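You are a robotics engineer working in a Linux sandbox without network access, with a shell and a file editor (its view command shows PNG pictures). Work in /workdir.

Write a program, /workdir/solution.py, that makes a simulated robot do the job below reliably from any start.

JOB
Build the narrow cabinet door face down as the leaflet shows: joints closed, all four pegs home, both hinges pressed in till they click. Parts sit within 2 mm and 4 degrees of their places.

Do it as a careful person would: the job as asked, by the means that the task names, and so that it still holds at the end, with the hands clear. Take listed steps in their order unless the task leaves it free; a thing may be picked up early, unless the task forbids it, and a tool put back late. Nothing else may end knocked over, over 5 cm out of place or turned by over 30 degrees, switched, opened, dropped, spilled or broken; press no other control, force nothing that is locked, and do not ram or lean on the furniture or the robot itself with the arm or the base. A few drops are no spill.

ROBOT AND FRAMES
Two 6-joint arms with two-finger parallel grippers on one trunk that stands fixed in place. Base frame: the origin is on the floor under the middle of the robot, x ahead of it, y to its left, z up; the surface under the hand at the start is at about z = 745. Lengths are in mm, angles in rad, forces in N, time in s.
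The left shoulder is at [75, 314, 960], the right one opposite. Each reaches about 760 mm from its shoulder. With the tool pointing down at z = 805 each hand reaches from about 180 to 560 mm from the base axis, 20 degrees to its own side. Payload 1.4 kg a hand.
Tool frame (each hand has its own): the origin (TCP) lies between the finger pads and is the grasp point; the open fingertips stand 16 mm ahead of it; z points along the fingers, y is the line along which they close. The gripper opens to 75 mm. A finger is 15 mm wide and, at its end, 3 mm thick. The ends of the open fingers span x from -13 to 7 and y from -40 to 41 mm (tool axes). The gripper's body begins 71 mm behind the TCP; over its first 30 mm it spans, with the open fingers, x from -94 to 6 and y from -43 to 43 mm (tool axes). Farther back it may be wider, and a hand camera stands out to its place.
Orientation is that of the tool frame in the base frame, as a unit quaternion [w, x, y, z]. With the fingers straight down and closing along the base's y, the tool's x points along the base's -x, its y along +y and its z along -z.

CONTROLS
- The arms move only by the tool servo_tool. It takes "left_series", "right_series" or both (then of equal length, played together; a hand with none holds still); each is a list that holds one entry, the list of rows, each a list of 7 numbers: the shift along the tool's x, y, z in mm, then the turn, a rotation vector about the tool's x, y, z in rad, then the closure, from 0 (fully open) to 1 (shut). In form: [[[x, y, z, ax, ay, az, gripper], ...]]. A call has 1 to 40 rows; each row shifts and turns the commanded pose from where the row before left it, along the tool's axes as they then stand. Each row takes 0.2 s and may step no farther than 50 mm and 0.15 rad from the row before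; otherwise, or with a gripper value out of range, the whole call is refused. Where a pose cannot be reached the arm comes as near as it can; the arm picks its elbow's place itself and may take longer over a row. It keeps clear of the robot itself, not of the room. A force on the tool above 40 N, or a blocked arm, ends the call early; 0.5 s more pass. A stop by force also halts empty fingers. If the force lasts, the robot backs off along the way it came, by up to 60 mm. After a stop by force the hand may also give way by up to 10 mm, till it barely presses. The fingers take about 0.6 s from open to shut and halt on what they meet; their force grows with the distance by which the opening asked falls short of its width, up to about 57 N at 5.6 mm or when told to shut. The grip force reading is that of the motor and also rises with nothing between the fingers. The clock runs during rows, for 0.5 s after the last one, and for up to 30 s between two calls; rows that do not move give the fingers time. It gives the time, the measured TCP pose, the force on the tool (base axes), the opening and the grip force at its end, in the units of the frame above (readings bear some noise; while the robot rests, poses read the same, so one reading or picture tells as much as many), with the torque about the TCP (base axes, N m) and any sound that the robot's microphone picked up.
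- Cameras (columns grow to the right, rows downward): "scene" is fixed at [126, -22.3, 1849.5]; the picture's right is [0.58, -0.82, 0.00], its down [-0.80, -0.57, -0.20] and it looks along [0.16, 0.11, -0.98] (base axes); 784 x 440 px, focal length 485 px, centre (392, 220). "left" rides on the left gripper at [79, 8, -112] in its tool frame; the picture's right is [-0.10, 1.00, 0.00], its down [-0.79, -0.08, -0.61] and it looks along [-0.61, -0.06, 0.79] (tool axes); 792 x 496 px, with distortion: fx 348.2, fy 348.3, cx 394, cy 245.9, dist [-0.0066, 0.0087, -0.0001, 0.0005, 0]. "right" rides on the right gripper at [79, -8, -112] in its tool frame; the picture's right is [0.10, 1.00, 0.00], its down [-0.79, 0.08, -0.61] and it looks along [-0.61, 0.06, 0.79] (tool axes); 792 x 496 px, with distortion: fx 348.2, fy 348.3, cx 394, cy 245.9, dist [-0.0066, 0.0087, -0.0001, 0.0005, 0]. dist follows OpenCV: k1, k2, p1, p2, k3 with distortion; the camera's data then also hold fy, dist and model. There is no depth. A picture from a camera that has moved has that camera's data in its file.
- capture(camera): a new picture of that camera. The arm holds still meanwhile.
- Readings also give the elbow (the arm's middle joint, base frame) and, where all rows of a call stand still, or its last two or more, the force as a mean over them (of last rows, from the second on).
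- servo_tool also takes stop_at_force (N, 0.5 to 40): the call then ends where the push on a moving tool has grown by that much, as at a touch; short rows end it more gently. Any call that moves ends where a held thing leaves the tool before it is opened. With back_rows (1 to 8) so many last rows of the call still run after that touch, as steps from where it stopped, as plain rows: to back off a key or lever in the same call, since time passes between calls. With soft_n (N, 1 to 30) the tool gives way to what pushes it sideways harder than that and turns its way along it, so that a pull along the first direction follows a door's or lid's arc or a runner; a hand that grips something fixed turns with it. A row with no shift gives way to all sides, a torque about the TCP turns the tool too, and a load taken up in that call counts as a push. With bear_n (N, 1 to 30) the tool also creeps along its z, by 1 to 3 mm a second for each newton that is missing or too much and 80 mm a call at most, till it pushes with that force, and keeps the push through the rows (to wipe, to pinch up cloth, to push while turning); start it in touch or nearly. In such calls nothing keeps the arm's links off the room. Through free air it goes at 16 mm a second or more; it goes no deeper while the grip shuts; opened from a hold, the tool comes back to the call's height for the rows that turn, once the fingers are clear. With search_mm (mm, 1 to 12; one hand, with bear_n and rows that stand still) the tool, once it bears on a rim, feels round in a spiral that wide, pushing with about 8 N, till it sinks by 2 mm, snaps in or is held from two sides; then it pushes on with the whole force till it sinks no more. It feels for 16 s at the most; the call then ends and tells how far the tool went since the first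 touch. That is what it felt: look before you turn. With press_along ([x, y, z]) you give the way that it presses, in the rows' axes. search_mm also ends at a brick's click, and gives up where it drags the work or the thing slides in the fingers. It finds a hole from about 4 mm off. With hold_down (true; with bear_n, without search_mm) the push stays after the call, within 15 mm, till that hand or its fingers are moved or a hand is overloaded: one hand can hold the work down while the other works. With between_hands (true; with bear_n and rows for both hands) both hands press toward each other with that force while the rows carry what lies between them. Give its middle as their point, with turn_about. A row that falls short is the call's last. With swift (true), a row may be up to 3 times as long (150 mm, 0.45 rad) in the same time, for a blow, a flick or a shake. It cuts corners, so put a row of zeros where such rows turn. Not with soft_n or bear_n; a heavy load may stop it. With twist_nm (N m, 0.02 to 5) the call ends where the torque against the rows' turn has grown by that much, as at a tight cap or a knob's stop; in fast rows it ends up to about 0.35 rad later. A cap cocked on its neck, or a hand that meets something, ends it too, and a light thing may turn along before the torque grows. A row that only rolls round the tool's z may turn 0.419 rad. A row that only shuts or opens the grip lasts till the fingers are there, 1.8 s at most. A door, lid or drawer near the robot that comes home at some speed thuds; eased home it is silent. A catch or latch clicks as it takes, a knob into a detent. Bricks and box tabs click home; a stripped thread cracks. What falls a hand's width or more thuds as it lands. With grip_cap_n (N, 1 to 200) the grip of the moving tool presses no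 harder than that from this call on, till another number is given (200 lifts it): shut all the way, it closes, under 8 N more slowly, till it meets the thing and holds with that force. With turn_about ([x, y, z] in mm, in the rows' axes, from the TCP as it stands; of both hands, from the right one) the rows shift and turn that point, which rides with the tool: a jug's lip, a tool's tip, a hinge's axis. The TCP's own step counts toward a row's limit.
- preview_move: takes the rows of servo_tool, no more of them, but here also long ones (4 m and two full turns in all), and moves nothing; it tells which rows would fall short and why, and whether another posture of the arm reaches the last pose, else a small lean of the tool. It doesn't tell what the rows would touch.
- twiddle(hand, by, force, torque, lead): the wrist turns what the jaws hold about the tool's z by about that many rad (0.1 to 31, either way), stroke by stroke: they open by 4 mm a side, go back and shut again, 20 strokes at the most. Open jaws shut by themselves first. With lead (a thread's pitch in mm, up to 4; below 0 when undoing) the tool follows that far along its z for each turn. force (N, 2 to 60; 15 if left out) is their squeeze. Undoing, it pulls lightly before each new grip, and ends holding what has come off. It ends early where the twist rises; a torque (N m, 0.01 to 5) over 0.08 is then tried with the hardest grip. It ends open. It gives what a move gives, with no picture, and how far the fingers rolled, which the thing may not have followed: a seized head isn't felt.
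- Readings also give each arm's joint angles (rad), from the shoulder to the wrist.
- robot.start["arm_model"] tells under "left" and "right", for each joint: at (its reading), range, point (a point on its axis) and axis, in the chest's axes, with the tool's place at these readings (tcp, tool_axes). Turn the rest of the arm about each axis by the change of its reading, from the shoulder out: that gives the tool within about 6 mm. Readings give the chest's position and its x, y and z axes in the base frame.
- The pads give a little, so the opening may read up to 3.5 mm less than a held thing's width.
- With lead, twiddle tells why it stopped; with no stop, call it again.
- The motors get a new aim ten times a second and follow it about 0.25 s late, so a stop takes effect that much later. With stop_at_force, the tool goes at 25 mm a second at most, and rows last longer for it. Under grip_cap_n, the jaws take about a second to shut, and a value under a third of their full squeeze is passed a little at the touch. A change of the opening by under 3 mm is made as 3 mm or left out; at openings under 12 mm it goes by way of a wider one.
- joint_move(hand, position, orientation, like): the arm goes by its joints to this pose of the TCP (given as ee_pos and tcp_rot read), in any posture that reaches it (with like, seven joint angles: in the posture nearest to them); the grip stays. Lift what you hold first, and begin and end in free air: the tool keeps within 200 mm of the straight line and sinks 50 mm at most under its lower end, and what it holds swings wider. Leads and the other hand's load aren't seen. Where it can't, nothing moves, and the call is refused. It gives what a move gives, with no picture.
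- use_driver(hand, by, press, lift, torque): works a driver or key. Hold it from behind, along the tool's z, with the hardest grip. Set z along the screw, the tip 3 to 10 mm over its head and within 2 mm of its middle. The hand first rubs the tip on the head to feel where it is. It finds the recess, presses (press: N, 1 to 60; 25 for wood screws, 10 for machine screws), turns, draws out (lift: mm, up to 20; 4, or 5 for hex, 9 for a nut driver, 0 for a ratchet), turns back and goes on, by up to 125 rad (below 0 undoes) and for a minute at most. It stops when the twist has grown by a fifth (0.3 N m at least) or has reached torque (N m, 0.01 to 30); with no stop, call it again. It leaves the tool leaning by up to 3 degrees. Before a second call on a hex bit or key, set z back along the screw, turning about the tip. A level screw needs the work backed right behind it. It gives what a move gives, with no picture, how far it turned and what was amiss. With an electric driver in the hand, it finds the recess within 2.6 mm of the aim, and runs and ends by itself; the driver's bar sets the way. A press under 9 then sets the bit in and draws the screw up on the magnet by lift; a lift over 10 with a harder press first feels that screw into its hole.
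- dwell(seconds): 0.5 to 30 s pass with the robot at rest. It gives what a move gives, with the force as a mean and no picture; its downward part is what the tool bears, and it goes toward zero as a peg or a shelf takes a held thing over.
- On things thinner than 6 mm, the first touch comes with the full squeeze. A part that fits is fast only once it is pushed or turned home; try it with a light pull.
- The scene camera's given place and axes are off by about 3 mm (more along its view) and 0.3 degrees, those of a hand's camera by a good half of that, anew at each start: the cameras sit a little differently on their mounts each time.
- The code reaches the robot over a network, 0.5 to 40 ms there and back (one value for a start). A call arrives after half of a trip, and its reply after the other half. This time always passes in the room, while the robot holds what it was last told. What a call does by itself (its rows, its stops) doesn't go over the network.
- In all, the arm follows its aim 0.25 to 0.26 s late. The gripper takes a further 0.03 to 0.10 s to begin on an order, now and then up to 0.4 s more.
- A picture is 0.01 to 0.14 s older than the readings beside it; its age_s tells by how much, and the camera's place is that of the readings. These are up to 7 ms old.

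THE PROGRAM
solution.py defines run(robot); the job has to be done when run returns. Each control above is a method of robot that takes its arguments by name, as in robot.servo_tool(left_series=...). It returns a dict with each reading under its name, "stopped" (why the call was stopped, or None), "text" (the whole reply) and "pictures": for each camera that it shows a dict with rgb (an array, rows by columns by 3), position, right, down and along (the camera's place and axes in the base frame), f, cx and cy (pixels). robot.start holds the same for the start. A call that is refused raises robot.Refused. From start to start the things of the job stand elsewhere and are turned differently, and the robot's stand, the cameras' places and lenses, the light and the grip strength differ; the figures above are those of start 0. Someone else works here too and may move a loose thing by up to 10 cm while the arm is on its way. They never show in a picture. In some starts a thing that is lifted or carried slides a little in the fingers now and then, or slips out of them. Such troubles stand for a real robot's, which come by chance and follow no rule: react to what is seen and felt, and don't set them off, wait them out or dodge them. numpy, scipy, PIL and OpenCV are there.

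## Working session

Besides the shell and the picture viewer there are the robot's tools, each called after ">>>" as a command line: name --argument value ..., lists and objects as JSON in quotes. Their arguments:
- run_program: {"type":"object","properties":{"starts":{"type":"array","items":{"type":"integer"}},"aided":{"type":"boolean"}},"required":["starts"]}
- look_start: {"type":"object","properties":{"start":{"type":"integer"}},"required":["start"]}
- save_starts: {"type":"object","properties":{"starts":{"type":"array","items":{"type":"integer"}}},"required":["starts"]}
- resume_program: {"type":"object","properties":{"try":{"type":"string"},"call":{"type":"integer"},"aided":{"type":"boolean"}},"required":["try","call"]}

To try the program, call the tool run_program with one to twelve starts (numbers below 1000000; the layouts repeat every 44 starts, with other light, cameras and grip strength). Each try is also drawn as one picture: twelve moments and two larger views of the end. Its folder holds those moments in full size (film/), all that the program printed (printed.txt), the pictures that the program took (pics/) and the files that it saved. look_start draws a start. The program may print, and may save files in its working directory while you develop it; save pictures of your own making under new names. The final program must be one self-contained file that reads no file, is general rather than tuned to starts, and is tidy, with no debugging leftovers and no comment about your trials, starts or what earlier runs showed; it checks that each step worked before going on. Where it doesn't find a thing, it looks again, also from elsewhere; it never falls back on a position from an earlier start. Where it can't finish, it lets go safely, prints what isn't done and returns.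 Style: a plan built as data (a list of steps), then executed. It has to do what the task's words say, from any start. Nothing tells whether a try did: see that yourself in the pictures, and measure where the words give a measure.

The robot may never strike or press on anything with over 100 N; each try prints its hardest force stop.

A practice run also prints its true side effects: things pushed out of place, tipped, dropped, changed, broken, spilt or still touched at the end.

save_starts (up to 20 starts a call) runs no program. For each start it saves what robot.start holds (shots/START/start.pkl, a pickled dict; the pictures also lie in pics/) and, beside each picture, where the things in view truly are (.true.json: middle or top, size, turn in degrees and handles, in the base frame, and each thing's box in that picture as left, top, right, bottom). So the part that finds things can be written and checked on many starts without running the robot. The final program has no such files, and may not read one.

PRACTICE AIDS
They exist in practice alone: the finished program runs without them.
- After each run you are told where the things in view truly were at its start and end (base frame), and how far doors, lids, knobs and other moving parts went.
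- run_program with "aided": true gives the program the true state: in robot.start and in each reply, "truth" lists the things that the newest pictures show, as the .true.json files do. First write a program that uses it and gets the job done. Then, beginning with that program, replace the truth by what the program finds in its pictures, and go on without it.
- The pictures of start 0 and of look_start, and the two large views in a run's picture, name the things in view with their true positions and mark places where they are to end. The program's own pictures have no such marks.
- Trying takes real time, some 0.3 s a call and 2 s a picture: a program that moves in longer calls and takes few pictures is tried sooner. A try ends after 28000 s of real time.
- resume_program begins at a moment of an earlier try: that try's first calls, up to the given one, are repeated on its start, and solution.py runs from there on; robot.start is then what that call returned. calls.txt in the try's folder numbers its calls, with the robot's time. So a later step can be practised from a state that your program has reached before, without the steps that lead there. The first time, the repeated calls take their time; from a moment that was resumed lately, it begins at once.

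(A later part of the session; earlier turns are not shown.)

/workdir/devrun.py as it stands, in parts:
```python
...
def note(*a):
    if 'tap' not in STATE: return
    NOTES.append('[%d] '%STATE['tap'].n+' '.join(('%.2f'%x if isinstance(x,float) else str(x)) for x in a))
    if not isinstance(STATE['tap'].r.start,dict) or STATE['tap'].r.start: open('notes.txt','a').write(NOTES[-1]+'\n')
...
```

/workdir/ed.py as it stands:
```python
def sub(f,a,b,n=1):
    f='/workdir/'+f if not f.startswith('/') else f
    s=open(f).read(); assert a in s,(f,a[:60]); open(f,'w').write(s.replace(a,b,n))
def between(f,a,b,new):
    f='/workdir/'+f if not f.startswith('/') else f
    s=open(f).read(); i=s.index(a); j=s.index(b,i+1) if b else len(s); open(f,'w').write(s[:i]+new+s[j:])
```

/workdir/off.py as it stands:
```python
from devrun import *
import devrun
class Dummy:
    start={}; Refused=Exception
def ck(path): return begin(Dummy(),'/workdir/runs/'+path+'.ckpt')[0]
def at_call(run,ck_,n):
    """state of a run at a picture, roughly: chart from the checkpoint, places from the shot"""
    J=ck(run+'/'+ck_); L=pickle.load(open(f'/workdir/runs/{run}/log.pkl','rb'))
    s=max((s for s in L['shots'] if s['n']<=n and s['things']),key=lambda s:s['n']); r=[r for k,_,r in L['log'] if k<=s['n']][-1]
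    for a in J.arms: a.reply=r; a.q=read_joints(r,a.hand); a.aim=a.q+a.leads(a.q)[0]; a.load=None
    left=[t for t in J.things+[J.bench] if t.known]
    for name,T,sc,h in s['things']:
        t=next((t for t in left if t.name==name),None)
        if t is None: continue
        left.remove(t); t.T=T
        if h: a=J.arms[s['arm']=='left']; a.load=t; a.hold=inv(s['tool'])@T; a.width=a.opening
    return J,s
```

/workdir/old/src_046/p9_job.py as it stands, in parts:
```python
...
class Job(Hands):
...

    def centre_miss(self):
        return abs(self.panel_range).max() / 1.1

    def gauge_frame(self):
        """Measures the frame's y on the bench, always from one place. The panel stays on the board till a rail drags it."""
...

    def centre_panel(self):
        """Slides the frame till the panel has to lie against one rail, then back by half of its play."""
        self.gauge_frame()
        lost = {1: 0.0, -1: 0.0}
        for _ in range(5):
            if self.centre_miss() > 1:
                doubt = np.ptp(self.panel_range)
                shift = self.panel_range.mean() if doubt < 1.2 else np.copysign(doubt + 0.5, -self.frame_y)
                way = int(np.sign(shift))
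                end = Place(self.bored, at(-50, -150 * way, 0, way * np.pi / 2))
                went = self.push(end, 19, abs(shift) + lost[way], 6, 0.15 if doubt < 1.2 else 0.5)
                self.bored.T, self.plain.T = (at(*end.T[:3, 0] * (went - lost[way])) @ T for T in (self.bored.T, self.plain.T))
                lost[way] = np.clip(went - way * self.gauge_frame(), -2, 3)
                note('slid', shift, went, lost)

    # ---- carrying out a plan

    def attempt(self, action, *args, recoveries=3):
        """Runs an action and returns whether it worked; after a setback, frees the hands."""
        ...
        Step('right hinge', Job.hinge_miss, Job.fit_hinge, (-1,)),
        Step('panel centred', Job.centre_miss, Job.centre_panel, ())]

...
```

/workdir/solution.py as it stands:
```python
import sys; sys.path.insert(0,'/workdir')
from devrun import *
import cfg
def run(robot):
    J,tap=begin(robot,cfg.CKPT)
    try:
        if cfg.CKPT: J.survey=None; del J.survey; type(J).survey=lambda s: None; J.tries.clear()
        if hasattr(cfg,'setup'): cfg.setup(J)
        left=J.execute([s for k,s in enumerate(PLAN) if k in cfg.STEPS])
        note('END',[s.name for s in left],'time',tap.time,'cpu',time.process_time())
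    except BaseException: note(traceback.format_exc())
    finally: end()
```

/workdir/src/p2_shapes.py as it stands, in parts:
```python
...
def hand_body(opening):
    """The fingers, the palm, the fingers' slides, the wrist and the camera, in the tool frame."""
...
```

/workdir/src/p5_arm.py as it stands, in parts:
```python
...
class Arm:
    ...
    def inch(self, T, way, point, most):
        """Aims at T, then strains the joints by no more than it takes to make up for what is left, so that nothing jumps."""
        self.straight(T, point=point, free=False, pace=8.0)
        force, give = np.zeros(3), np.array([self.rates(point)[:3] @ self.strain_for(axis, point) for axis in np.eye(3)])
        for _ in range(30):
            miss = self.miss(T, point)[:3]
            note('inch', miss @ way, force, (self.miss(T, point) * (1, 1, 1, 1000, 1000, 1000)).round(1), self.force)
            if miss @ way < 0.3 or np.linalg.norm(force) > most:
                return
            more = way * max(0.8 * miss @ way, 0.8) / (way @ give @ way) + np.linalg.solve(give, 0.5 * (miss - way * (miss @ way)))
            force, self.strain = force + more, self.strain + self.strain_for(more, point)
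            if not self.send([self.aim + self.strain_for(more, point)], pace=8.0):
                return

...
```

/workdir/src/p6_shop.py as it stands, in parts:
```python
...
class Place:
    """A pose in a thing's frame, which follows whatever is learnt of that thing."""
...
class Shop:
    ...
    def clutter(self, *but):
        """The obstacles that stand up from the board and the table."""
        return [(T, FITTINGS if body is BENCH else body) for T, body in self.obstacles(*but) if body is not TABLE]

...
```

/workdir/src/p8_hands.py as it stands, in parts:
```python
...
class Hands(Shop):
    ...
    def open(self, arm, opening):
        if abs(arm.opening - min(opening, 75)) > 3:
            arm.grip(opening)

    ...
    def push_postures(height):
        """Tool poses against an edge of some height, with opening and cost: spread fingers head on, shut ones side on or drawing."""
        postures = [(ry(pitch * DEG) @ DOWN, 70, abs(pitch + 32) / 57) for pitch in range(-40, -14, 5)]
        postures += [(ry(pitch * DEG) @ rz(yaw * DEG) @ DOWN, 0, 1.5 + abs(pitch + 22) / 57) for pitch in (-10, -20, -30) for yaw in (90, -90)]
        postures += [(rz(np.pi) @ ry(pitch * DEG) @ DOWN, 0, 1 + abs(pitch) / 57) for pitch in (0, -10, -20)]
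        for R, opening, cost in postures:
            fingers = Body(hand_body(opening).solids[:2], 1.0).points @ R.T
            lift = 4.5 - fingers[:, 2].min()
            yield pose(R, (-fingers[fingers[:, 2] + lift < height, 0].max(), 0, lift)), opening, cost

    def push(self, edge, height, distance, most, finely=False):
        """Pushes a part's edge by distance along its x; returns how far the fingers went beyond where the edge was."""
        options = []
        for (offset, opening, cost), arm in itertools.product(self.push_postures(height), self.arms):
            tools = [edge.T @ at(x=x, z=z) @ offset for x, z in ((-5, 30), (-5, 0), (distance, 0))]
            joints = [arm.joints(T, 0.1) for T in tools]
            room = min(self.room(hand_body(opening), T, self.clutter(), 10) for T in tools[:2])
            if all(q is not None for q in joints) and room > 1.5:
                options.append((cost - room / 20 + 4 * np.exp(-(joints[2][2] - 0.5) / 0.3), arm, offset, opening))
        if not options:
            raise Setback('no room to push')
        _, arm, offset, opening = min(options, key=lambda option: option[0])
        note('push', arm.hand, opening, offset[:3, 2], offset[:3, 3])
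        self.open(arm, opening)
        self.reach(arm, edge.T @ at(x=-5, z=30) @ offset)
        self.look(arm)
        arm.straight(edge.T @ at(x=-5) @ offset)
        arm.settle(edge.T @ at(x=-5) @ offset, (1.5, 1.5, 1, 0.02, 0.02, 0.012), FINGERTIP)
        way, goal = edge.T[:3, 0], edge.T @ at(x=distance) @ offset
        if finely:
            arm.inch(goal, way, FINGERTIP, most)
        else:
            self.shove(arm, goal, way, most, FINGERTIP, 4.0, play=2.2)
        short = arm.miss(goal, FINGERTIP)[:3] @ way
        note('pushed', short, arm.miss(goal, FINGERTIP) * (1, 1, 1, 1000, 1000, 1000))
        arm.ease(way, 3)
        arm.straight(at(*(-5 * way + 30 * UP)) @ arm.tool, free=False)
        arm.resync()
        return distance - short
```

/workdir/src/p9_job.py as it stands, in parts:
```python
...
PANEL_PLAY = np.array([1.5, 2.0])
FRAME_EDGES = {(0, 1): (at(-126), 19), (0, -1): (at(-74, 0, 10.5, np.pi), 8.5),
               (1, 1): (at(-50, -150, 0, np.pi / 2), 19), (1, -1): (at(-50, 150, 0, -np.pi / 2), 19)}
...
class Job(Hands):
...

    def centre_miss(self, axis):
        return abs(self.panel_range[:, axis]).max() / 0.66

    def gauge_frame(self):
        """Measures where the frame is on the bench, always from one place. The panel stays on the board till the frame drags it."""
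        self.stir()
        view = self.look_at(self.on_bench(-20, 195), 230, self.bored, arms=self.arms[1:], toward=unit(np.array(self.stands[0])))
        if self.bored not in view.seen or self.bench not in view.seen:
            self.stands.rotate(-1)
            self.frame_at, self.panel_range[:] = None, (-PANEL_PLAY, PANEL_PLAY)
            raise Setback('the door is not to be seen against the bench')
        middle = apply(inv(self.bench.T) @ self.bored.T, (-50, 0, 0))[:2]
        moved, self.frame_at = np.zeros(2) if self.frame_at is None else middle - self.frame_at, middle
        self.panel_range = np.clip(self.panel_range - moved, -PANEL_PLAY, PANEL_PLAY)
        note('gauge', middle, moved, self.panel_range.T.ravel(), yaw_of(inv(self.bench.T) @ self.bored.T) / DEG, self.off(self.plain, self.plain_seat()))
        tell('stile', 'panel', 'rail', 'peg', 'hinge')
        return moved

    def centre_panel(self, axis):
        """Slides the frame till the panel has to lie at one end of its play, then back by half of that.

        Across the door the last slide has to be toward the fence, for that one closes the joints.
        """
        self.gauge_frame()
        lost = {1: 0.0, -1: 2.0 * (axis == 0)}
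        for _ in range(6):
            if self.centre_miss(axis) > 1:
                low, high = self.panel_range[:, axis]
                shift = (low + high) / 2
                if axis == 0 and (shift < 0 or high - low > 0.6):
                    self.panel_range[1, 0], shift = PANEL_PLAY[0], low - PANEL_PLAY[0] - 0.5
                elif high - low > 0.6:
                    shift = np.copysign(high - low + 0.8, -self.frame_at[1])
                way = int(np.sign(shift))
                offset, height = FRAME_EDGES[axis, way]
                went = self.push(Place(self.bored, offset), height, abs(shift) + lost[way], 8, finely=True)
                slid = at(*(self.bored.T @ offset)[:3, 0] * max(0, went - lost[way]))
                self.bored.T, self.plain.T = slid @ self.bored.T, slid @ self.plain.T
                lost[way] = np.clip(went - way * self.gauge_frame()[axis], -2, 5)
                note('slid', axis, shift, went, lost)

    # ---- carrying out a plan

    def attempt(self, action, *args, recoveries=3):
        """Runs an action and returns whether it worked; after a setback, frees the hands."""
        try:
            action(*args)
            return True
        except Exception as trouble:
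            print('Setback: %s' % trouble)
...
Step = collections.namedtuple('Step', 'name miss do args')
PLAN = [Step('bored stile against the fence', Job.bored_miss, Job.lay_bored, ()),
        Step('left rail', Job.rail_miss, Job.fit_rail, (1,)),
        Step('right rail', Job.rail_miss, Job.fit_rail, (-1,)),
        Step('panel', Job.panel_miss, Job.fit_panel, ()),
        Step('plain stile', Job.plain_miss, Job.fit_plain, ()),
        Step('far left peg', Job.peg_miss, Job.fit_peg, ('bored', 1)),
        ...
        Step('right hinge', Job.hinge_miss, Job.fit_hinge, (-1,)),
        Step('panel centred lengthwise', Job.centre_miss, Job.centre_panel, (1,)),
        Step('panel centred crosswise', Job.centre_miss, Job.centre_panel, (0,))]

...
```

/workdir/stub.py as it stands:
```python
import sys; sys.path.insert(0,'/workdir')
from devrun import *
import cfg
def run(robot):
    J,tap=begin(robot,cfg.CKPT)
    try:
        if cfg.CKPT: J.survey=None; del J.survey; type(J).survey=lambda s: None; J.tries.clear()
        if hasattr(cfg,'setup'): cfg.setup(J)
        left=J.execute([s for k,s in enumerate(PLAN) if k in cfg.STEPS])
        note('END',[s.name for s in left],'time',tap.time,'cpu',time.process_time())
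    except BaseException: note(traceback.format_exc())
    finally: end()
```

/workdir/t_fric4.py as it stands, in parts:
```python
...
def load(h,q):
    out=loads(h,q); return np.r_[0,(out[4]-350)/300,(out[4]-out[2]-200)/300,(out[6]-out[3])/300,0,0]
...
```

```bash
cd /workdir && python3 - <<'EOF'
from ed import sub,between
sub('src/p5_arm.py','''            more = way * max(0.8 * miss @ way, 0.8) / (way @ give @ way) + np.linalg.solve(give, 0.5 * (miss - way * (miss @ way)))
''','''            across = miss - way * (miss @ way)
            more = way * max(0.8 * miss @ way, 0.8) / (way @ give @ way) + np.linalg.solve(give, 0.5 * (across - across.clip(-1, 1)))
''')
sub('src/p8_hands.py','0, 1 + abs(pitch) / 57) for pitch in (0, -10, -20)]','0, 1 + abs(pitch) / 57) for pitch in range(-40, -9, 5)]')
sub('src/p8_hands.py','room > 1.5:','room > 1.2:')
sub('src/p9_job.py','(0, -1): (at(-74, 0, 10.5, np.pi), 8.5),','(0, -1): (at(26, 0, 11.2, np.pi), 7.8),')
between('src/p9_job.py','    def centre_miss(self, axis):','    def gauge_frame','''    def centre_miss(self):
        return np.linalg.norm(abs(self.panel_range).max(0))

''')
between('src/p9_job.py','    def centre_panel(self, axis):','    # ---- carrying out a plan','''    def centre_panel(self):
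        """Along either axis, slides the frame till the panel has to lie at one end of its play, then back by half of that."""
        self.gauge_frame()
        lost = collections.defaultdict(float)
        for _ in range(8):
            if self.centre_miss() > 1:
                axis = int(abs(self.panel_range[:, 1]).max() > 0.7)
                low, high = self.panel_range[:, axis]
                shift = (low + high) / 2 if high - low < 0.5 else np.copysign(high - low + 1, -self.frame_at[1] if axis else -1)
                way = int(np.sign(shift))
                offset, height = FRAME_EDGES[axis, way]
                went = self.push(Place(self.bored, offset), height, abs(shift) + lost[axis, way], 8, finely=True)
                slid = at(*(self.bored.T @ offset)[:3, 0] * max(0, went - lost[axis, way]))
                self.bored.T, self.plain.T = slid @ self.bored.T, slid @ self.plain.T
                lost[axis, way] = np.clip(went - way * self.gauge_frame()[axis], -2, 3)
                note('slid', axis, shift, went, lost[axis, way])

''')
sub('src/p9_job.py',"""        Step('panel centred lengthwise', Job.centre_miss, Job.centre_panel, (1,)),
        Step('panel centred crosswise', Job.centre_miss, Job.centre_panel, (0,))]""","""        Step('panel centred', Job.centre_miss, Job.centre_panel, ())]""")
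EOF
cat > t_edge.py <<'EOF'
from off import *
import glob
for f in sorted(glob.glob('runs/04[345]*/s10.ckpt')):
    J=ck(f[5:-5]); offset,height=FRAME_EDGES[0,-1]
    edge=Place(J.bored,offset); out=[]
    for (o,opening,cost),arm in itertools.product(J.push_postures(height),J.arms):
        tools=[edge.T@at(x=x,z=z)@o for x,z in((-5,30),(-5,0),(4,0))]
        joints=[arm.joints(T,0.1) for T in tools]
        room=min(J.room(hand_body(opening),T,J.clutter(),10) for T in tools[:2])
        hin=min(J.room(hand_body(opening),T,[(h.T,h.shape) for h in J.hinges],20) for T in tools)
        lf=min(J.room(hand_body(opening),T,[(J.bench.T,LEAFLET)],30) for T in tools)
        if all(q is not None for q in joints) and room>1.2: out.append('%.2f %s room %.1f hinge %.0f leaf %.0f z %s'%(cost-room/20+4*np.exp(-(joints[2][2]-.5)/.3),arm.hand[0],room,hin,lf,tools[1][:3,2].round(2)))
    print(f[5:17],J.bored.T[:2,3].round(0),len(out),sorted(out)[:1])
EOF
python3 t_edge.py
```

```text
044_start300 [502. -11.] 8 ['1.79 r room 1.8 hinge 6 leaf 13 z [ 0.64 -0.   -0.77]']
044_start303 [504.  -5.] 8 ['1.79 r room 1.9 hinge 6 leaf 13 z [ 0.64 -0.   -0.77]']
044_start308 [520.  43.] 6 ['1.77 l room 1.8 hinge 6 leaf 13 z [ 0.64 -0.   -0.77]']
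045_start312 [508.  89.] 6 ['1.62 l room 1.8 hinge 6 leaf 13 z [ 0.5  -0.01 -0.87]']
045_start315 [495. -49.] 8 ['1.66 r room 1.9 hinge 6 leaf 12 z [ 0.5   0.01 -0.87]']
045_start316 [555. 105.] 4 ['1.76 l room 1.8 hinge 6 leaf 14 z [ 0.64  0.01 -0.77]']
045_start318 [604.  -5.] 0 []
045_start319 [461.  53.] 9 ['1.52 l room 1.8 hinge 6 leaf 11 z [ 0.42 -0.01 -0.91]']
045_start320 [435.  88.] 10 ['1.38 l room 1.8 hinge 9 leaf 7 z [ 0.34 -0.01 -0.94]']
045_start321 [502.  -2.] 8 ['1.81 l room 1.8 hinge 6 leaf 13 z [ 0.64  0.01 -0.77]']
045_start322 [504.  51.] 7 ['1.67 l room 1.8 hinge 6 leaf 12 z [ 0.5   0.01 -0.87]']
045_start323 [555. 102.] 4 ['1.76 l room 1.9 hinge 6 leaf 14 z [ 0.64  0.01 -0.77]']
```

```bash
cd /workdir && python3 - <<'EOF'
from ed import sub,between
sub('src/p8_hands.py','for pitch in range(-40, -9, 5)]','for pitch in range(-55, -9, 5)]')
EOF
python3 t_edge.py; grep -m1 'TRUTH bored' runs/045_start318/notes.txt | cut -c1-100; python3 - <<'EOF'
import json,glob
xs=[]
for f in sorted(glob.glob('/workdir/shots/*/pics/*scene.true.json')):
    t=[t for t in json.load(open(f))['things'] if 'bored' in t['name']]
    if t: xs.append((int(t[0]['centre'][0]),int(t[0]['centre'][1]),int(f.split('/')[3])))
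print(sorted(xs))
EOF
```

```text
044_start300 [502. -11.] 10 ['1.79 r room 1.8 hinge 6 leaf 13 z [ 0.64 -0.   -0.77]']
044_start303 [504.  -5.] 10 ['1.79 r room 1.9 hinge 6 leaf 13 z [ 0.64 -0.   -0.77]']
044_start308 [520.  43.] 8 ['1.77 l room 1.8 hinge 6 leaf 13 z [ 0.64 -0.   -0.77]']
045_start312 [508.  89.] 8 ['1.62 l room 1.8 hinge 6 leaf 13 z [ 0.5  -0.01 -0.87]']
045_start315 [495. -49.] 10 ['1.66 r room 1.9 hinge 6 leaf 12 z [ 0.5   0.01 -0.87]']
045_start316 [555. 105.] 5 ['1.76 l room 1.8 hinge 6 leaf 14 z [ 0.64  0.01 -0.77]']
045_start318 [604.  -5.] 2 ['3.32 r room 1.8 hinge 6 leaf 17 z [ 0.71  0.01 -0.71]']
045_start319 [461.  53.] 11 ['1.52 l room 1.8 hinge 6 leaf 11 z [ 0.42 -0.01 -0.91]']
045_start320 [435.  88.] 12 ['1.38 l room 1.8 hinge 9 leaf 7 z [ 0.34 -0.01 -0.94]']
045_start321 [502.  -2.] 10 ['1.81 l room 1.8 hinge 6 leaf 13 z [ 0.64  0.01 -0.77]']
045_start322 [504.  51.] 9 ['1.67 l room 1.8 hinge 6 leaf 12 z [ 0.5   0.01 -0.87]']
045_start323 [555. 102.] 5 ['1.76 l room 1.9 hinge 6 leaf 14 z [ 0.64  0.01 -0.77]']
[129] TRUTH boredsti [604, -5, 763] y-1 t0; doorrai [555, 120, 763] y-1 t0; doorrai [410, -339, 763]
[(450, -4, 41), (451, 46, 5), (451, 96, 1), (451, 96, 12), (451, 96, 23), (451, 96, 43), (451, 146, 30), (455, 61, 11), (460, -47, 37), (461, 111, 9), (500, -54, 7), (500, -54, 27), (500, -4, 13), (500, -4, 36), (500, -4, 39), (501, 46, 0), (501, 46, 14), (501, 46, 31), (501, 96, 4), (501, 96, 22), (501, 96, 24), (501, 96, 32), (501, 146, 6), (501, 146, 28), (550, -4, 19), (550, -4, 21), (550, -4, 35), (550, -4, 40), (551, 46, 3), (551, 46, 33), (551, 96, 8), (551, 96, 15), (556, 3, 26), (556, 107, 42), (557, 108, 16), (558, -1, 18), (559, 7, 20), (559, 151, 34), (560, -42, 38), (560, 99, 29), (561, 115, 2), (600, -4, 10), (601, 96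, 25), (607, 12, 17)]
```

```bash
cd /workdir && python3 - <<'EOF'
from ed import sub,between
between('src/p9_job.py','    def centre_miss(self):','    def gauge_frame','''    def off_centre(self):
        """The farthest that the panel may lie from the middle of the frame."""
        return np.linalg.norm(abs(self.panel_range).max(0))

    def centre_miss(self):
        return self.off_centre() / 1.75

''')
sub('src/p9_job.py','            if self.centre_miss() > 1:\n                axis','            if self.off_centre() > 1:\n                axis')
EOF
cat > cfg.py <<'EOF'
CKPT=None; STEPS=range(12)
EOF
cp stub.py solution.py; python3 -c "
from off import *
J=ck('045_start319/s10'); print(J.centre_miss(), len(PLAN))"; sed -n '/centring the panel/,/carrying out/p' src/p9_job.py
```

```text
1.4285714285714286 12
    # ---- centring the panel, which the closed frame hides

    def off_centre(self):
        """The farthest that the panel may lie from the middle of the frame."""
        return np.linalg.norm(abs(self.panel_range).max(0))

    def centre_miss(self):
        return self.off_centre() / 1.75

    def gauge_frame(self):
        """Measures where the frame is on the bench, always from one place. The panel stays on the board till the frame drags it."""
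        self.stir()
        view = self.look_at(self.on_bench(-20, 195), 230, self.bored, arms=self.arms[1:], toward=unit(np.array(self.stands[0])))
        if self.bored not in view.seen or self.bench not in view.seen:
            self.stands.rotate(-1)
            self.frame_at, self.panel_range[:] = None, (-PANEL_PLAY, PANEL_PLAY)
            raise Setback('the door is not to be seen against the bench')
        middle = apply(inv(self.bench.T) @ self.bored.T, (-50, 0, 0))[:2]
        moved, self.frame_at = np.zeros(2) if self.frame_at is None else middle - self.frame_at, middle
        self.panel_range = np.clip(self.panel_range - moved, -PANEL_PLAY, PANEL_PLAY)
        note('gauge', middle, moved, self.panel_range.T.ravel(), yaw_of(inv(self.bench.T) @ self.bored.T) / DEG, self.off(self.plain, self.plain_seat()))
        tell('stile', 'panel', 'rail', 'peg', 'hinge')
        return moved

    def centre_panel(self):
        """Along either axis, slides the frame till the panel has to lie at one end of its play, then back by half of that."""
        self.gauge_frame()
        lost = collections.defaultdict(float)
        for _ in range(8):
            if self.off_centre() > 1:
                axis = int(abs(self.panel_range[:, 1]).max() > 0.7)
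                low, high = self.panel_range[:, axis]
                shift = (low + high) / 2 if high - low < 0.5 else np.copysign(high - low + 1, -self.frame_at[1] if axis else -1)
                way = int(np.sign(shift))
                offset, height = FRAME_EDGES[axis, way]
                went = self.push(Place(self.bored, offset), height, abs(shift) + lost[axis, way], 8, finely=True)
                slid = at(*(self.bored.T @ offset)[:3, 0] * max(0, went - lost[axis, way]))
                self.bored.T, self.plain.T = slid @ self.bored.T, slid @ self.plain.T
                lost[axis, way] = np.clip(went - way * self.gauge_frame()[axis], -2, 3)
                note('slid', axis, shift, went, lost[axis, way])

    # ---- carrying out a plan
```

>>> run_program --starts '[402,403,407,408,410,17,25,10,41,30,34,37]' --aided true

```text
start 402: the program ran to its end; ended at 1309 s after 812 calls; force stops 0; side effects: none; picture: runs/050_start402/film.png
truly, at the start (base frame, mm): bored stile middle [501.0, 146.0, 763.0], turned -90.0 degrees; plain stile middle [396.0, 511.0, 763.0], turned 0.0 degrees; door rail middle [310.0, -89.0, 763.0], turned -90.0 degrees; door rail middle [293.0, -206.0, 763.0], turned 90.0 degrees; raised door panel middle [455.0, -139.0, 760.0], turned -90.0 degrees; walnut peg middle [451.0, 426.0, 772.0], turned -90.0 degrees; walnut peg middle [451.0, 381.0, 772.0], turned -90.0 degrees; walnut peg middle [501.0, 426.0, 772.0], turned -90.0 degrees; walnut peg middle [501.0, 381.0, 772.0], turned -90.0 degrees; press-in hinge middle [242.0, 264.0, 760.0], turned 91.0 degrees; press-in hinge middle [372.0, 430.0, 766.0], turned -90.0 degrees; door layout board middle [488.0, 146.0, 756.0], turned -90.0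 degrees; cabinet door leaflet middle [651.0, 146.0, 887.0], turned -90.0 degrees
truly, at the end (base frame, mm): bored stile middle [503.0, 146.0, 763.0], turned -91.0 degrees; plain stile middle [402.0, 149.0, 763.0], turned 90.0 degrees; door rail middle [454.0, 271.0, 763.0], turned -91.0 degrees; door rail middle [452.0, 23.0, 763.0], turned 89.0 degrees; raised door panel middle [454.0, 148.0, 760.0], turned -91.0 degrees; walnut peg middle [414.0, 24.0, 775.0], turned -130.0 degrees; walnut peg middle [492.0, 270.0, 775.0], turned -90.0 degrees; walnut peg middle [490.0, 22.0, 775.0], turned -168.0 degrees; walnut peg middle [416.0, 272.0, 775.0], turned -91.0 degrees; press-in hinge middle [505.0, 84.0, 798.0], turned -90.0 degrees; press-in hinge middle [506.0, 208.0, 798.0], turned -90.0 degrees; folded orange t-shirt middle [404.0, -431.0, 774.0], turned -89.0 degrees; folded orange t-shirt middle [413.0, -428.0, 754.0], turned -91.0 degrees; door layout board middle [488.0, 146.0, 756.0], turned -90.0 degrees
Setback: the rail is not where it was

start 403: the program ran to its end; ended at 1602 s after 979 calls; force stops 0; side effects: none; picture: runs/050_start403/film.png
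truly, at the start (base frame, mm): bored stile middle [500.0, -54.0, 763.0], turned -90.0 degrees; plain stile middle [577.0, 277.0, 763.0], turned 2.0 degrees; door rail middle [280.0, -262.0, 763.0], turned -133.0 degrees; door rail middle [302.0, -393.0, 763.0], turned 80.0 degrees; raised door panel middle [455.0, -339.0, 760.0], turned -90.0 degrees; walnut peg middle [451.0, 226.0, 772.0], turned -90.0 degrees; walnut peg middle [451.0, 181.0, 772.0], turned -90.0 degrees; walnut peg middle [501.0, 226.0, 772.0], turned -90.0 degrees; walnut peg middle [501.0, 181.0, 772.0], turned -90.0 degrees; press-in hinge middle [263.0, 230.0, 766.0], turned -99.0 degrees; press-in hinge middle [370.0, 204.0, 790.0], turned -90.0 degrees; door layout board middle [488.0, -54.0, 756.0], turned -90.0 degrees; cabinet door leaflet middle [651.0, -54.0, 887.0], turned -90.0 degrees
truly, at the end (base frame, mm): bored stile middle [505.0, -49.0, 763.0], turned -90.0 degrees; plain stile middle [405.0, -50.0, 763.0], turned 90.0 degrees; door rail middle [454.0, 75.0, 763.0], turned -90.0 degrees; door rail middle [455.0, -173.0, 763.0], turned 90.0 degrees; raised door panel middle [455.0, -50.0, 760.0], turned 90.0 degrees; walnut peg middle [416.0, 74.0, 775.0], turned -134.0 degrees; walnut peg middle [417.0, -174.0, 775.0], turned 165.0 degrees; walnut peg middle [492.0, 75.0, 775.0], turned -59.0 degrees; press-in hinge middle [508.0, -111.0, 798.0], turned -90.0 degrees; press-in hinge middle [507.0, 13.0, 798.0], turned -89.0 degrees; folded orange t-shirt middle [404.0, -631.0, 774.0], turned -89.0 degrees; folded orange t-shirt middle [412.0, -628.0, 754.0], turned -91.0 degrees; door layout board middle [488.0, -54.0, 756.0], turned -90.0 degrees
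Setback: the hinge has dodged the fingers

start 407: the program ran to its end; ended at 1321 s after 797 calls; force stops 0; side effects: none; picture: runs/050_start407/film.png
truly, at the start (base frame, mm): bored stile middle [455.0, 61.0, 763.0], turned -91.0 degrees; plain stile middle [354.0, 427.0, 763.0], turned -1.0 degrees; door rail middle [234.0, -155.0, 763.0], turned -51.0 degrees; door rail middle [254.0, -25.0, 763.0], turned -89.0 degrees; raised door panel middle [407.0, -224.0, 760.0], turned -91.0 degrees; walnut peg middle [408.0, 341.0, 772.0], turned -91.0 degrees; walnut peg middle [408.0, 296.0, 772.0], turned -91.0 degrees; walnut peg middle [458.0, 341.0, 772.0], turned -91.0 degrees; walnut peg middle [458.0, 296.0, 772.0], turned -91.0 degrees; press-in hinge middle [253.0, 345.0, 766.0], turned -40.0 degrees; press-in hinge middle [342.0, 338.0, 766.0], turned -164.0 degrees; door layout board middle [443.0, 61.0, 756.0], turned -91.0 degrees; cabinet door leaflet middle [606.0, 59.0, 887.0], turned -91.0 degrees
truly, at the end (base frame, mm): bored stile middle [458.0, 62.0, 763.0], turned -91.0 degrees; plain stile middle [358.0, 64.0, 763.0], turned 89.0 degrees; door rail middle [406.0, -61.0, 763.0], turned 89.0 degrees; door rail middle [410.0, 187.0, 763.0], turned -91.0 degrees; raised door panel middle [409.0, 63.0, 760.0], turned -91.0 degrees; walnut peg middle [448.0, 186.0, 775.0], turned 29.0 degrees; walnut peg middle [372.0, 188.0, 775.0], turned -135.0 degrees; walnut peg middle [368.0, -60.0, 775.0], turned -180.0 degrees; walnut peg middle [444.0, -62.0, 775.0], turned -78.0 degrees; press-in hinge middle [460.0, 0.0, 798.0], turned -91.0 degrees; press-in hinge middle [462.0, 124.0, 798.0], turned -91.0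 degrees; folded orange t-shirt middle [354.0, -531.0, 774.0], turned -89.0 degrees; folded orange t-shirt middle [362.0, -528.0, 754.0], turned -91.0 degrees; door layout board middle [443.0, 61.0, 756.0], turned -91.0 degrees

start 408: the program ran to its end; ended at 1616 s after 993 calls; force stops 0; side effects: none; picture: runs/050_start408/film.png
truly, at the start (base frame, mm): bored stile middle [451.0, 96.0, 763.0], turned -90.0 degrees; plain stile middle [346.0, 461.0, 763.0], turned 0.0 degrees; door rail middle [240.0, -133.0, 763.0], turned -134.0 degrees; door rail middle [218.0, -241.0, 763.0], turned -73.0 degrees; raised door panel middle [405.0, -189.0, 760.0], turned -90.0 degrees; walnut peg middle [401.0, 376.0, 772.0], turned -90.0 degrees; walnut peg middle [401.0, 331.0, 772.0], turned -90.0 degrees; walnut peg middle [451.0, 376.0, 772.0], turned -90.0 degrees; walnut peg middle [451.0, 331.0, 772.0], turned -90.0 degrees; press-in hinge middle [240.0, 354.0, 790.0], turned -90.0 degrees; press-in hinge middle [320.0, 354.0, 790.0], turned -90.0 degrees; door layout board middle [438.0, 96.0, 756.0], turned -90.0 degrees; cabinet door leaflet middle [601.0, 96.0, 887.0], turned -90.0 degrees
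truly, at the end (base frame, mm): bored stile middle [455.0, 94.0, 763.0], turned -90.0 degrees; plain stile middle [355.0, 94.0, 763.0], turned 90.0 degrees; door rail middle [406.0, 218.0, 763.0], turned -90.0 degrees; door rail middle [405.0, -30.0, 763.0], turned 90.0 degrees; raised door panel middle [405.0, 93.0, 760.0], turned -90.0 degrees; walnut peg middle [443.0, 218.0, 775.0], turned -146.0 degrees; walnut peg middle [367.0, -30.0, 775.0], turned 90.0 degrees; walnut peg middle [443.0, -30.0, 775.0], turned 165.0 degrees; walnut peg middle [368.0, 218.0, 775.0], turned 165.0 degrees; press-in hinge middle [458.0, 32.0, 798.0], turned -90.0 degrees; press-in hinge middle [458.0, 156.0, 798.0], turned -90.0 degrees; folded orange t-shirt middle [354.0, -481.0, 774.0], turned -89.0 degrees; folded orange t-shirt middle [362.0, -478.0, 754.0], turned -91.0 degrees; door layout board middle [438.0, 96.0, 756.0], turned -90.0 degrees; cabinet door leaflet middle [602.0, 96.0, 887.0], turned -90.0 degrees
Setback: the right arm was stopped: stopped in row 7 (right hand): the arm was blocked; the commanded pose is now the measured one
Setback: the right arm was stopped: stopped in row 5 (right hand): the arm was blocked; the commanded pose is now the measured one
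Setback: the right arm was stopped: stopped in row 10 (right hand): the arm was blocked; the commanded pose is now the measured one
Setback: the right arm was stopped: stopped in row 5 (right hand): the arm was blocked; the commanded pose is now the measured one
Setback: the right arm was stopped: stopped in row 9 (right hand): the arm was blocked; the commanded pose is now the measured one

start 410: the program ran to its end; ended at 1373 s after 822 calls; force stops 0; side effects: none; picture: runs/050_start410/film.png
truly, at the start (base frame, mm): bored stile middle [501.0, 46.0, 763.0], turned -90.0 degrees; plain stile middle [413.0, 443.0, 763.0], turned 2.0 degrees; door rail middle [272.0, -64.0, 763.0], turned 25.0 degrees; door rail middle [276.0, -253.0, 763.0], turned 153.0 degrees; raised door panel middle [455.0, -239.0, 760.0], turned -90.0 degrees; press-in hinge middle [594.0, 327.0, 766.0], turned 32.0 degrees; press-in hinge middle [386.0, 323.0, 766.0], turned -137.0 degrees; folded orange t-shirt middle [404.0, -531.0, 774.0], turned -89.0 degrees; folded orange t-shirt middle [412.0, -528.0, 754.0], turned -91.0 degrees
truly, at the end (base frame, mm): bored stile middle [503.0, 48.0, 763.0], turned -90.0 degrees; plain stile middle [403.0, 49.0, 763.0], turned 90.0 degrees; door rail middle [453.0, 173.0, 763.0], turned -90.0 degrees; door rail middle [452.0, -75.0, 763.0], turned 90.0 degrees; raised door panel middle [454.0, 48.0, 760.0], turned -90.0 degrees; walnut peg middle [415.0, 173.0, 775.0], turned 84.0 degrees; walnut peg middle [490.0, 172.0, 775.0], turned -79.0 degrees; walnut peg middle [415.0, -75.0, 775.0], turned 180.0 degrees; walnut peg middle [490.0, -76.0, 775.0], turned -76.0 degrees; press-in hinge middle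 [505.0, -14.0, 798.0], turned -90.0 degrees; press-in hinge middle [506.0, 110.0, 798.0], turned -90.0 degrees; folded orange t-shirt middle [404.0, -531.0, 774.0], turned -89.0 degrees; folded orange t-shirt middle [412.0, -528.0, 754.0], turned -91.0 degrees; door layout board middle [488.0, 46.0, 756.0], turned -90.0 degrees
Setback: the panel is not where it was
Setback: the hinge is not safe in the hand

start 17: the program ran to its end; ended at 1547 s after 943 calls; force stops 0; side effects: none; picture: runs/050_start17/film.png
truly, at the start (base frame, mm): bored stile middle [607.0, 12.0, 763.0], turned -91.0 degrees; plain stile middle [512.0, 380.0, 763.0], turned -1.0 degrees; door rail middle [381.0, -127.0, 763.0], turned 145.0 degrees; door rail middle [351.0, -291.0, 763.0], turned -10.0 degrees; raised door panel middle [555.0, -271.0, 760.0], turned -91.0 degrees; walnut peg middle [615.0, 292.0, 772.0], turned -91.0 degrees; press-in hinge middle [404.0, 276.0, 790.0], turned -91.0 degrees; press-in hinge middle [484.0, 274.0, 790.0], turned -91.0 degrees; folded orange t-shirt middle [504.0, -581.0, 774.0], turned -89.0 degrees; folded orange t-shirt middle [513.0, -578.0, 754.0], turned -91.0 degrees
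truly, at the end (base frame, mm): bored stile middle [610.0, 12.0, 763.0], turned -92.0 degrees; plain stile middle [510.0, 15.0, 763.0], turned 88.0 degrees; door rail middle [564.0, 137.0, 763.0], turned -92.0 degrees; door rail middle [556.0, -110.0, 763.0], turned 88.0 degrees; raised door panel middle [561.0, 13.0, 760.0], turned -92.0 degrees; walnut peg middle [594.0, -111.0, 775.0], turned -81.0 degrees; walnut peg middle [602.0, 137.0, 775.0], turned -59.0 degrees; walnut peg middle [526.0, 139.0, 775.0], turned -94.0 degrees; press-in hinge middle [611.0, -50.0, 798.0], turned -91.0 degrees; press-in hinge middle [615.0, 74.0, 798.0], turned -92.0 degrees; folded orange t-shirt middle [504.0, -581.0, 774.0], turned -89.0 degrees; folded orange t-shirt middle [513.0, -578.0, 754.0], turned -91.0 degrees
Setback: the panel lies where no grip takes it to its place

start 25: the program ran to its end; ended at 1432 s after 856 calls; force stops 0; side effects: none; picture: runs/050_start25/film.png
truly, at the start (base frame, mm): bored stile middle [601.0, 96.0, 763.0], turned -90.0 degrees; plain stile middle [496.0, 461.0, 763.0], turned 0.0 degrees; door rail middle [382.0, -84.0, 763.0], turned -170.0 degrees; door rail middle [368.0, -236.0, 763.0], turned -171.0 degrees; raised door panel middle [555.0, -189.0, 760.0], turned -90.0 degrees; walnut peg middle [551.0, 376.0, 772.0], turned -90.0 degrees; walnut peg middle [551.0, 331.0, 772.0], turned -90.0 degrees; walnut peg middle [601.0, 376.0, 772.0], turned -90.0 degrees; press-in hinge middle [391.0, 394.0, 766.0], turned -179.0 degrees; press-in hinge middle [491.0, 389.0, 766.0], turned 20.0 degrees; door layout board middle [588.0, 96.0, 756.0], turned -90.0 degrees
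truly, at the end (base frame, mm): bored stile middle [604.0, 99.0, 763.0], turned -90.0 degrees; plain stile middle [504.0, 99.0, 763.0], turned 90.0 degrees; door rail middle [555.0, 224.0, 763.0], turned -90.0 degrees; raised door panel middle [556.0, 100.0, 760.0], turned 90.0 degrees; walnut peg middle [516.0, -25.0, 775.0], turned -122.0 degrees; walnut peg middle [592.0, 223.0, 775.0], turned -101.0 degrees; walnut peg middle [517.0, 223.0, 775.0], turned -124.0 degrees; press-in hinge middle [607.0, 161.0, 798.0], turned -90.0 degrees; press-in hinge middle [607.0, 37.0, 798.0], turned -90.0 degrees; folded orange t-shirt middle [504.0, -481.0, 774.0], turned -89.0 degrees; folded orange t-shirt middle [512.0, -478.0, 754.0], turned -91.0 degrees
Setback: the right arm was stopped: stopped in row 29 (right hand): the held thing left the tool; the commanded pose is now the measured one
Setback: the peg is not between the fingers

start 10: the program ran to its end; ended at 1555 s after 944 calls; force stops 0; side effects: none; picture: runs/050_start10/film.png
truly, at the start (base frame, mm): bored stile middle [600.0, -4.0, 763.0], turned -90.0 degrees; plain stile middle [496.0, 361.0, 763.0], turned 0.0 degrees; door rail middle [403.0, -153.0, 763.0], turned -36.0 degrees; door rail middle [410.0, -339.0, 763.0], turned 90.0 degrees; raised door panel middle [555.0, -289.0, 760.0], turned -90.0 degrees; walnut peg middle [551.0, 276.0, 772.0], turned -90.0 degrees; walnut peg middle [551.0, 231.0, 772.0], turned -90.0 degrees; walnut peg middle [601.0, 276.0, 772.0], turned -90.0 degrees; walnut peg middle [601.0, 231.0, 772.0], turned -90.0 degrees; press-in hinge middle [390.0, 254.0, 790.0], turned -90.0 degrees; press-in hinge middle [484.0,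 279.0, 766.0], turned -164.0 degrees; door layout board middle [588.0, -4.0, 756.0], turned -90.0 degrees
truly, at the end (base frame, mm): bored stile middle [603.0, -3.0, 763.0], turned -90.0 degrees; plain stile middle [503.0, -3.0, 763.0], turned 90.0 degrees; door rail middle [553.0, 121.0, 763.0], turned -90.0 degrees; door rail middle [553.0, -127.0, 763.0], turned 90.0 degrees; raised door panel middle [554.0, -3.0, 760.0], turned -90.0 degrees; walnut peg middle [591.0, -127.0, 775.0], turned -124.0 degrees; walnut peg middle [591.0, 121.0, 775.0], turned -56.0 degrees; walnut peg middle [515.0, 121.0, 775.0], turned -123.0 degrees; press-in hinge middle [606.0, 59.0, 798.0], turned -90.0 degrees; press-in hinge middle [606.0, -65.0, 798.0], turned -90.0 degrees; folded orange t-shirt middle [504.0, -581.0, 774.0], turned -89.0 degrees; folded orange t-shirt middle [512.0, -578.0, 754.0], turned -91.0 degrees
Setback: the right arm was stopped: stopped in row 24 (right hand): the held thing left the tool; the commanded pose is now the measured one
Setback: the rail is not where it was
Setback: the peg is not in its hole

start 41: the program ran to its end; ended at 1631 s after 978 calls; force stops 0; side effects: none; picture: runs/050_start41/film.png
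truly, at the start (base frame, mm): bored stile middle [450.0, -4.0, 763.0], turned -90.0 degrees; plain stile middle [332.0, 400.0, 763.0], turned 4.0 degrees; door rail middle [252.0, -102.0, 763.0], turned -31.0 degrees; door rail middle [217.0, -243.0, 763.0], turned -94.0 degrees; raised door panel middle [405.0, -289.0, 760.0], turned -90.0 degrees; walnut peg middle [401.0, 276.0, 772.0], turned -90.0 degrees; walnut peg middle [401.0, 231.0, 772.0], turned -90.0 degrees; walnut peg middle [451.0, 276.0, 772.0], turned -90.0 degrees; walnut peg middle [451.0, 231.0, 772.0], turned -90.0 degrees; press-in hinge middle [222.0, 274.0, 766.0], turned -45.0 degrees; press-in hinge middle [530.0, 330.0, 766.0], turned 93.0 degrees; door layout board middle [438.0, -4.0, 756.0], turned -90.0 degrees; cabinet door leaflet middle [601.0, -4.0, 887.0], turned -90.0 degrees
truly, at the end (base frame, mm): bored stile middle [453.0, -6.0, 763.0], turned -90.0 degrees; plain stile middle [353.0, -6.0, 763.0], turned 90.0 degrees; door rail middle [403.0, 118.0, 763.0], turned -90.0 degrees; door rail middle [403.0, -130.0, 763.0], turned 90.0 degrees; raised door panel middle [403.0, -7.0, 760.0], turned -90.0 degrees; walnut peg middle [441.0, 118.0, 775.0], turned -180.0 degrees; walnut peg middle [366.0, 118.0, 775.0], turned 149.0 degrees; walnut peg middle [440.0, -130.0, 775.0], turned -169.0 degrees; walnut peg middle [365.0, -130.0, 775.0], turned -124.0 degrees; press-in hinge middle [456.0, -68.0, 798.0], turned -90.0 degrees; press-in hinge middle [456.0, 56.0, 798.0], turned -90.0 degrees; folded orange t-shirt middle [354.0, -581.0, 774.0], turned -89.0 degrees; folded orange t-shirt middle [362.0, -578.0, 754.0], turned -91.0 degrees
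Setback: the left arm was stopped: stopped in row 14 (left hand): the held thing left the tool; the commanded pose is now the measured one

start 30: the program ran to its end; ended at 1097 s after 684 calls; force stops 0; side effects: none; picture: runs/050_start30/film.png
truly, at the start (base frame, mm): bored stile middle [451.0, 146.0, 763.0], turned -90.0 degrees; plain stile middle [346.0, 511.0, 763.0], turned 0.0 degrees; door rail middle [235.0, 47.0, 763.0], turned -112.0 degrees; door rail middle [246.0, -197.0, 763.0], turned 98.0 degrees; raised door panel middle [405.0, -139.0, 760.0], turned -90.0 degrees; walnut peg middle [401.0, 426.0, 772.0], turned -90.0 degrees; walnut peg middle [401.0, 381.0, 772.0], turned -90.0 degrees; walnut peg middle [451.0, 426.0, 772.0], turned -90.0 degrees; walnut peg middle [451.0, 381.0, 772.0], turned -90.0 degrees; press-in hinge middle [240.0, 404.0, 790.0], turned -90.0 degrees; press-in hinge middle [334.0, 446.0, 766.0], turned -175.0 degrees; door layout board middle [438.0, 146.0, 756.0], turned -90.0 degrees; cabinet door leaflet middle [601.0, 146.0, 887.0], turned -90.0 degrees
truly, at the end (base frame, mm): bored stile middle [454.0, 144.0, 763.0], turned -91.0 degrees; plain stile middle [354.0, 145.0, 763.0], turned 89.0 degrees; door rail middle [406.0, 269.0, 763.0], turned -91.0 degrees; door rail middle [403.0, 21.0, 763.0], turned 89.0 degrees; raised door panel middle [404.0, 144.0, 760.0], turned -90.0 degrees; walnut peg middle [365.0, 21.0, 775.0], turned -135.0 degrees; walnut peg middle [443.0, 268.0, 775.0], turned 103.0 degrees; walnut peg middle [441.0, 20.0, 775.0], turned -135.0 degrees; walnut peg middle [368.0, 269.0, 775.0], turned -15.0 degrees; press-in hinge middle [458.0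, 206.0, 798.0], turned -91.0 degrees; press-in hinge middle [457.0, 82.0, 798.0], turned -91.0 degrees; folded orange t-shirt middle [354.0, -431.0, 774.0], turned -89.0 degrees; folded orange t-shirt middle [363.0, -428.0, 754.0], turned -91.0 degrees; door layout board middle [438.0, 146.0, 756.0], turned -90.0 degrees; cabinet door leaflet middle [601.0, 146.0, 887.0], turned -90.0 degrees

start 34: the program ran to its end; ended at 1364 s after 823 calls; force stops 0; side effects: none; picture: runs/050_start34/film.png
truly, at the start (base frame, mm): bored stile middle [559.0, 151.0, 763.0], turned -89.0 degrees; plain stile middle [448.0, 514.0, 763.0], turned 1.0 degrees; door rail middle [341.0, -46.0, 763.0], turned 72.0 degrees; door rail middle [363.0, -185.0, 763.0], turned 163.0 degrees; raised door panel middle [519.0, -135.0, 760.0], turned -89.0 degrees; walnut peg middle [505.0, 430.0, 772.0], turned -89.0 degrees; walnut peg middle [505.0, 385.0, 772.0], turned -89.0 degrees; walnut peg middle [555.0, 431.0, 772.0], turned -89.0 degrees; walnut peg middle [555.0, 386.0, 772.0], turned -89.0 degrees; press-in hinge middle [344.0, 406.0, 790.0], turned -89.0 degrees; press-in hinge middle [424.0, 407.0, 790.0], turned -89.0 degrees; door layout board middle [547.0, 151.0, 756.0], turned -89.0 degrees
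truly, at the end (base frame, mm): bored stile middle [563.0, 148.0, 763.0], turned -90.0 degrees; plain stile middle [462.0, 147.0, 763.0], turned 91.0 degrees; door rail middle [512.0, 272.0, 763.0], turned -89.0 degrees; door rail middle [514.0, 24.0, 763.0], turned 91.0 degrees; raised door panel middle [514.0, 148.0, 760.0], turned -89.0 degrees; walnut peg middle [550.0, 272.0, 775.0], turned -147.0 degrees; walnut peg middle [476.0, 24.0, 775.0], turned -147.0 degrees; walnut peg middle [552.0, 24.0, 775.0], turned -168.0 degrees; press-in hinge middle [567.0, 86.0, 798.0], turned -89.0 degrees; press-in hinge middle [566.0, 210.0, 798.0], turned -90.0 degrees; folded orange t-shirt middle [454.0, -431.0, 774.0], turned -89.0 degrees; folded orange t-shirt middle [463.0, -428.0, 754.0], turned -91.0 degrees; door layout board middle [547.0, 151.0, 756.0], turned -89.0 degrees
Setback: the panel is not where it was

start 37: the program ran to its end; ended at 1448 s after 876 calls; force stops 0; side effects: none; picture: runs/050_start37/film.png
truly, at the start (base frame, mm): bored stile middle [460.0, -47.0, 763.0], turned -89.0 degrees; plain stile middle [345.0, 316.0, 763.0], turned 1.0 degrees; door rail middle [260.0, -253.0, 763.0], turned -164.0 degrees; door rail middle [278.0, -387.0, 763.0], turned 91.0 degrees; raised door panel middle [422.0, -333.0, 760.0], turned -89.0 degrees; walnut peg middle [403.0, 232.0, 772.0], turned -89.0 degrees; walnut peg middle [404.0, 187.0, 772.0], turned -89.0 degrees; walnut peg middle [453.0, 233.0, 772.0], turned -89.0 degrees; walnut peg middle [454.0, 188.0, 772.0], turned -89.0 degrees; press-in hinge middle [216.0, 248.0, 766.0], turned -161.0 degrees; press-in hinge middle [337.0, 215.0, 766.0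], turned -57.0 degrees; door layout board middle [447.0, -47.0, 756.0], turned -89.0 degrees; cabinet door leaflet middle [610.0, -43.0, 887.0], turned -89.0 degrees
truly, at the end (base frame, mm): bored stile middle [461.0, -48.0, 763.0], turned -88.0 degrees; plain stile middle [360.0, -51.0, 763.0], turned 92.0 degrees; door rail middle [406.0, 74.0, 763.0], turned -88.0 degrees; door rail middle [414.0, -174.0, 763.0], turned 92.0 degrees; raised door panel middle [412.0, -49.0, 760.0], turned 92.0 degrees; walnut peg middle [368.0, 73.0, 775.0], turned -147.0 degrees; walnut peg middle [445.0, 76.0, 775.0], turned -88.0 degrees; walnut peg middle [376.0, -175.0, 775.0], turned 171.0 degrees; press-in hinge middle [465.0, -110.0, 798.0], turned -88.0 degrees; press-in hinge middle [462.0, 14.0, 798.0], turned -88.0 degrees; folded orange t-shirt middle [354.0, -631.0, 774.0], turned -89.0 degrees; folded orange t-shirt middle [362.0, -628.0, 754.0], turned -91.0 degrees; door layout board middle [447.0, -47.0, 756.0], turned -89.0 degrees
```

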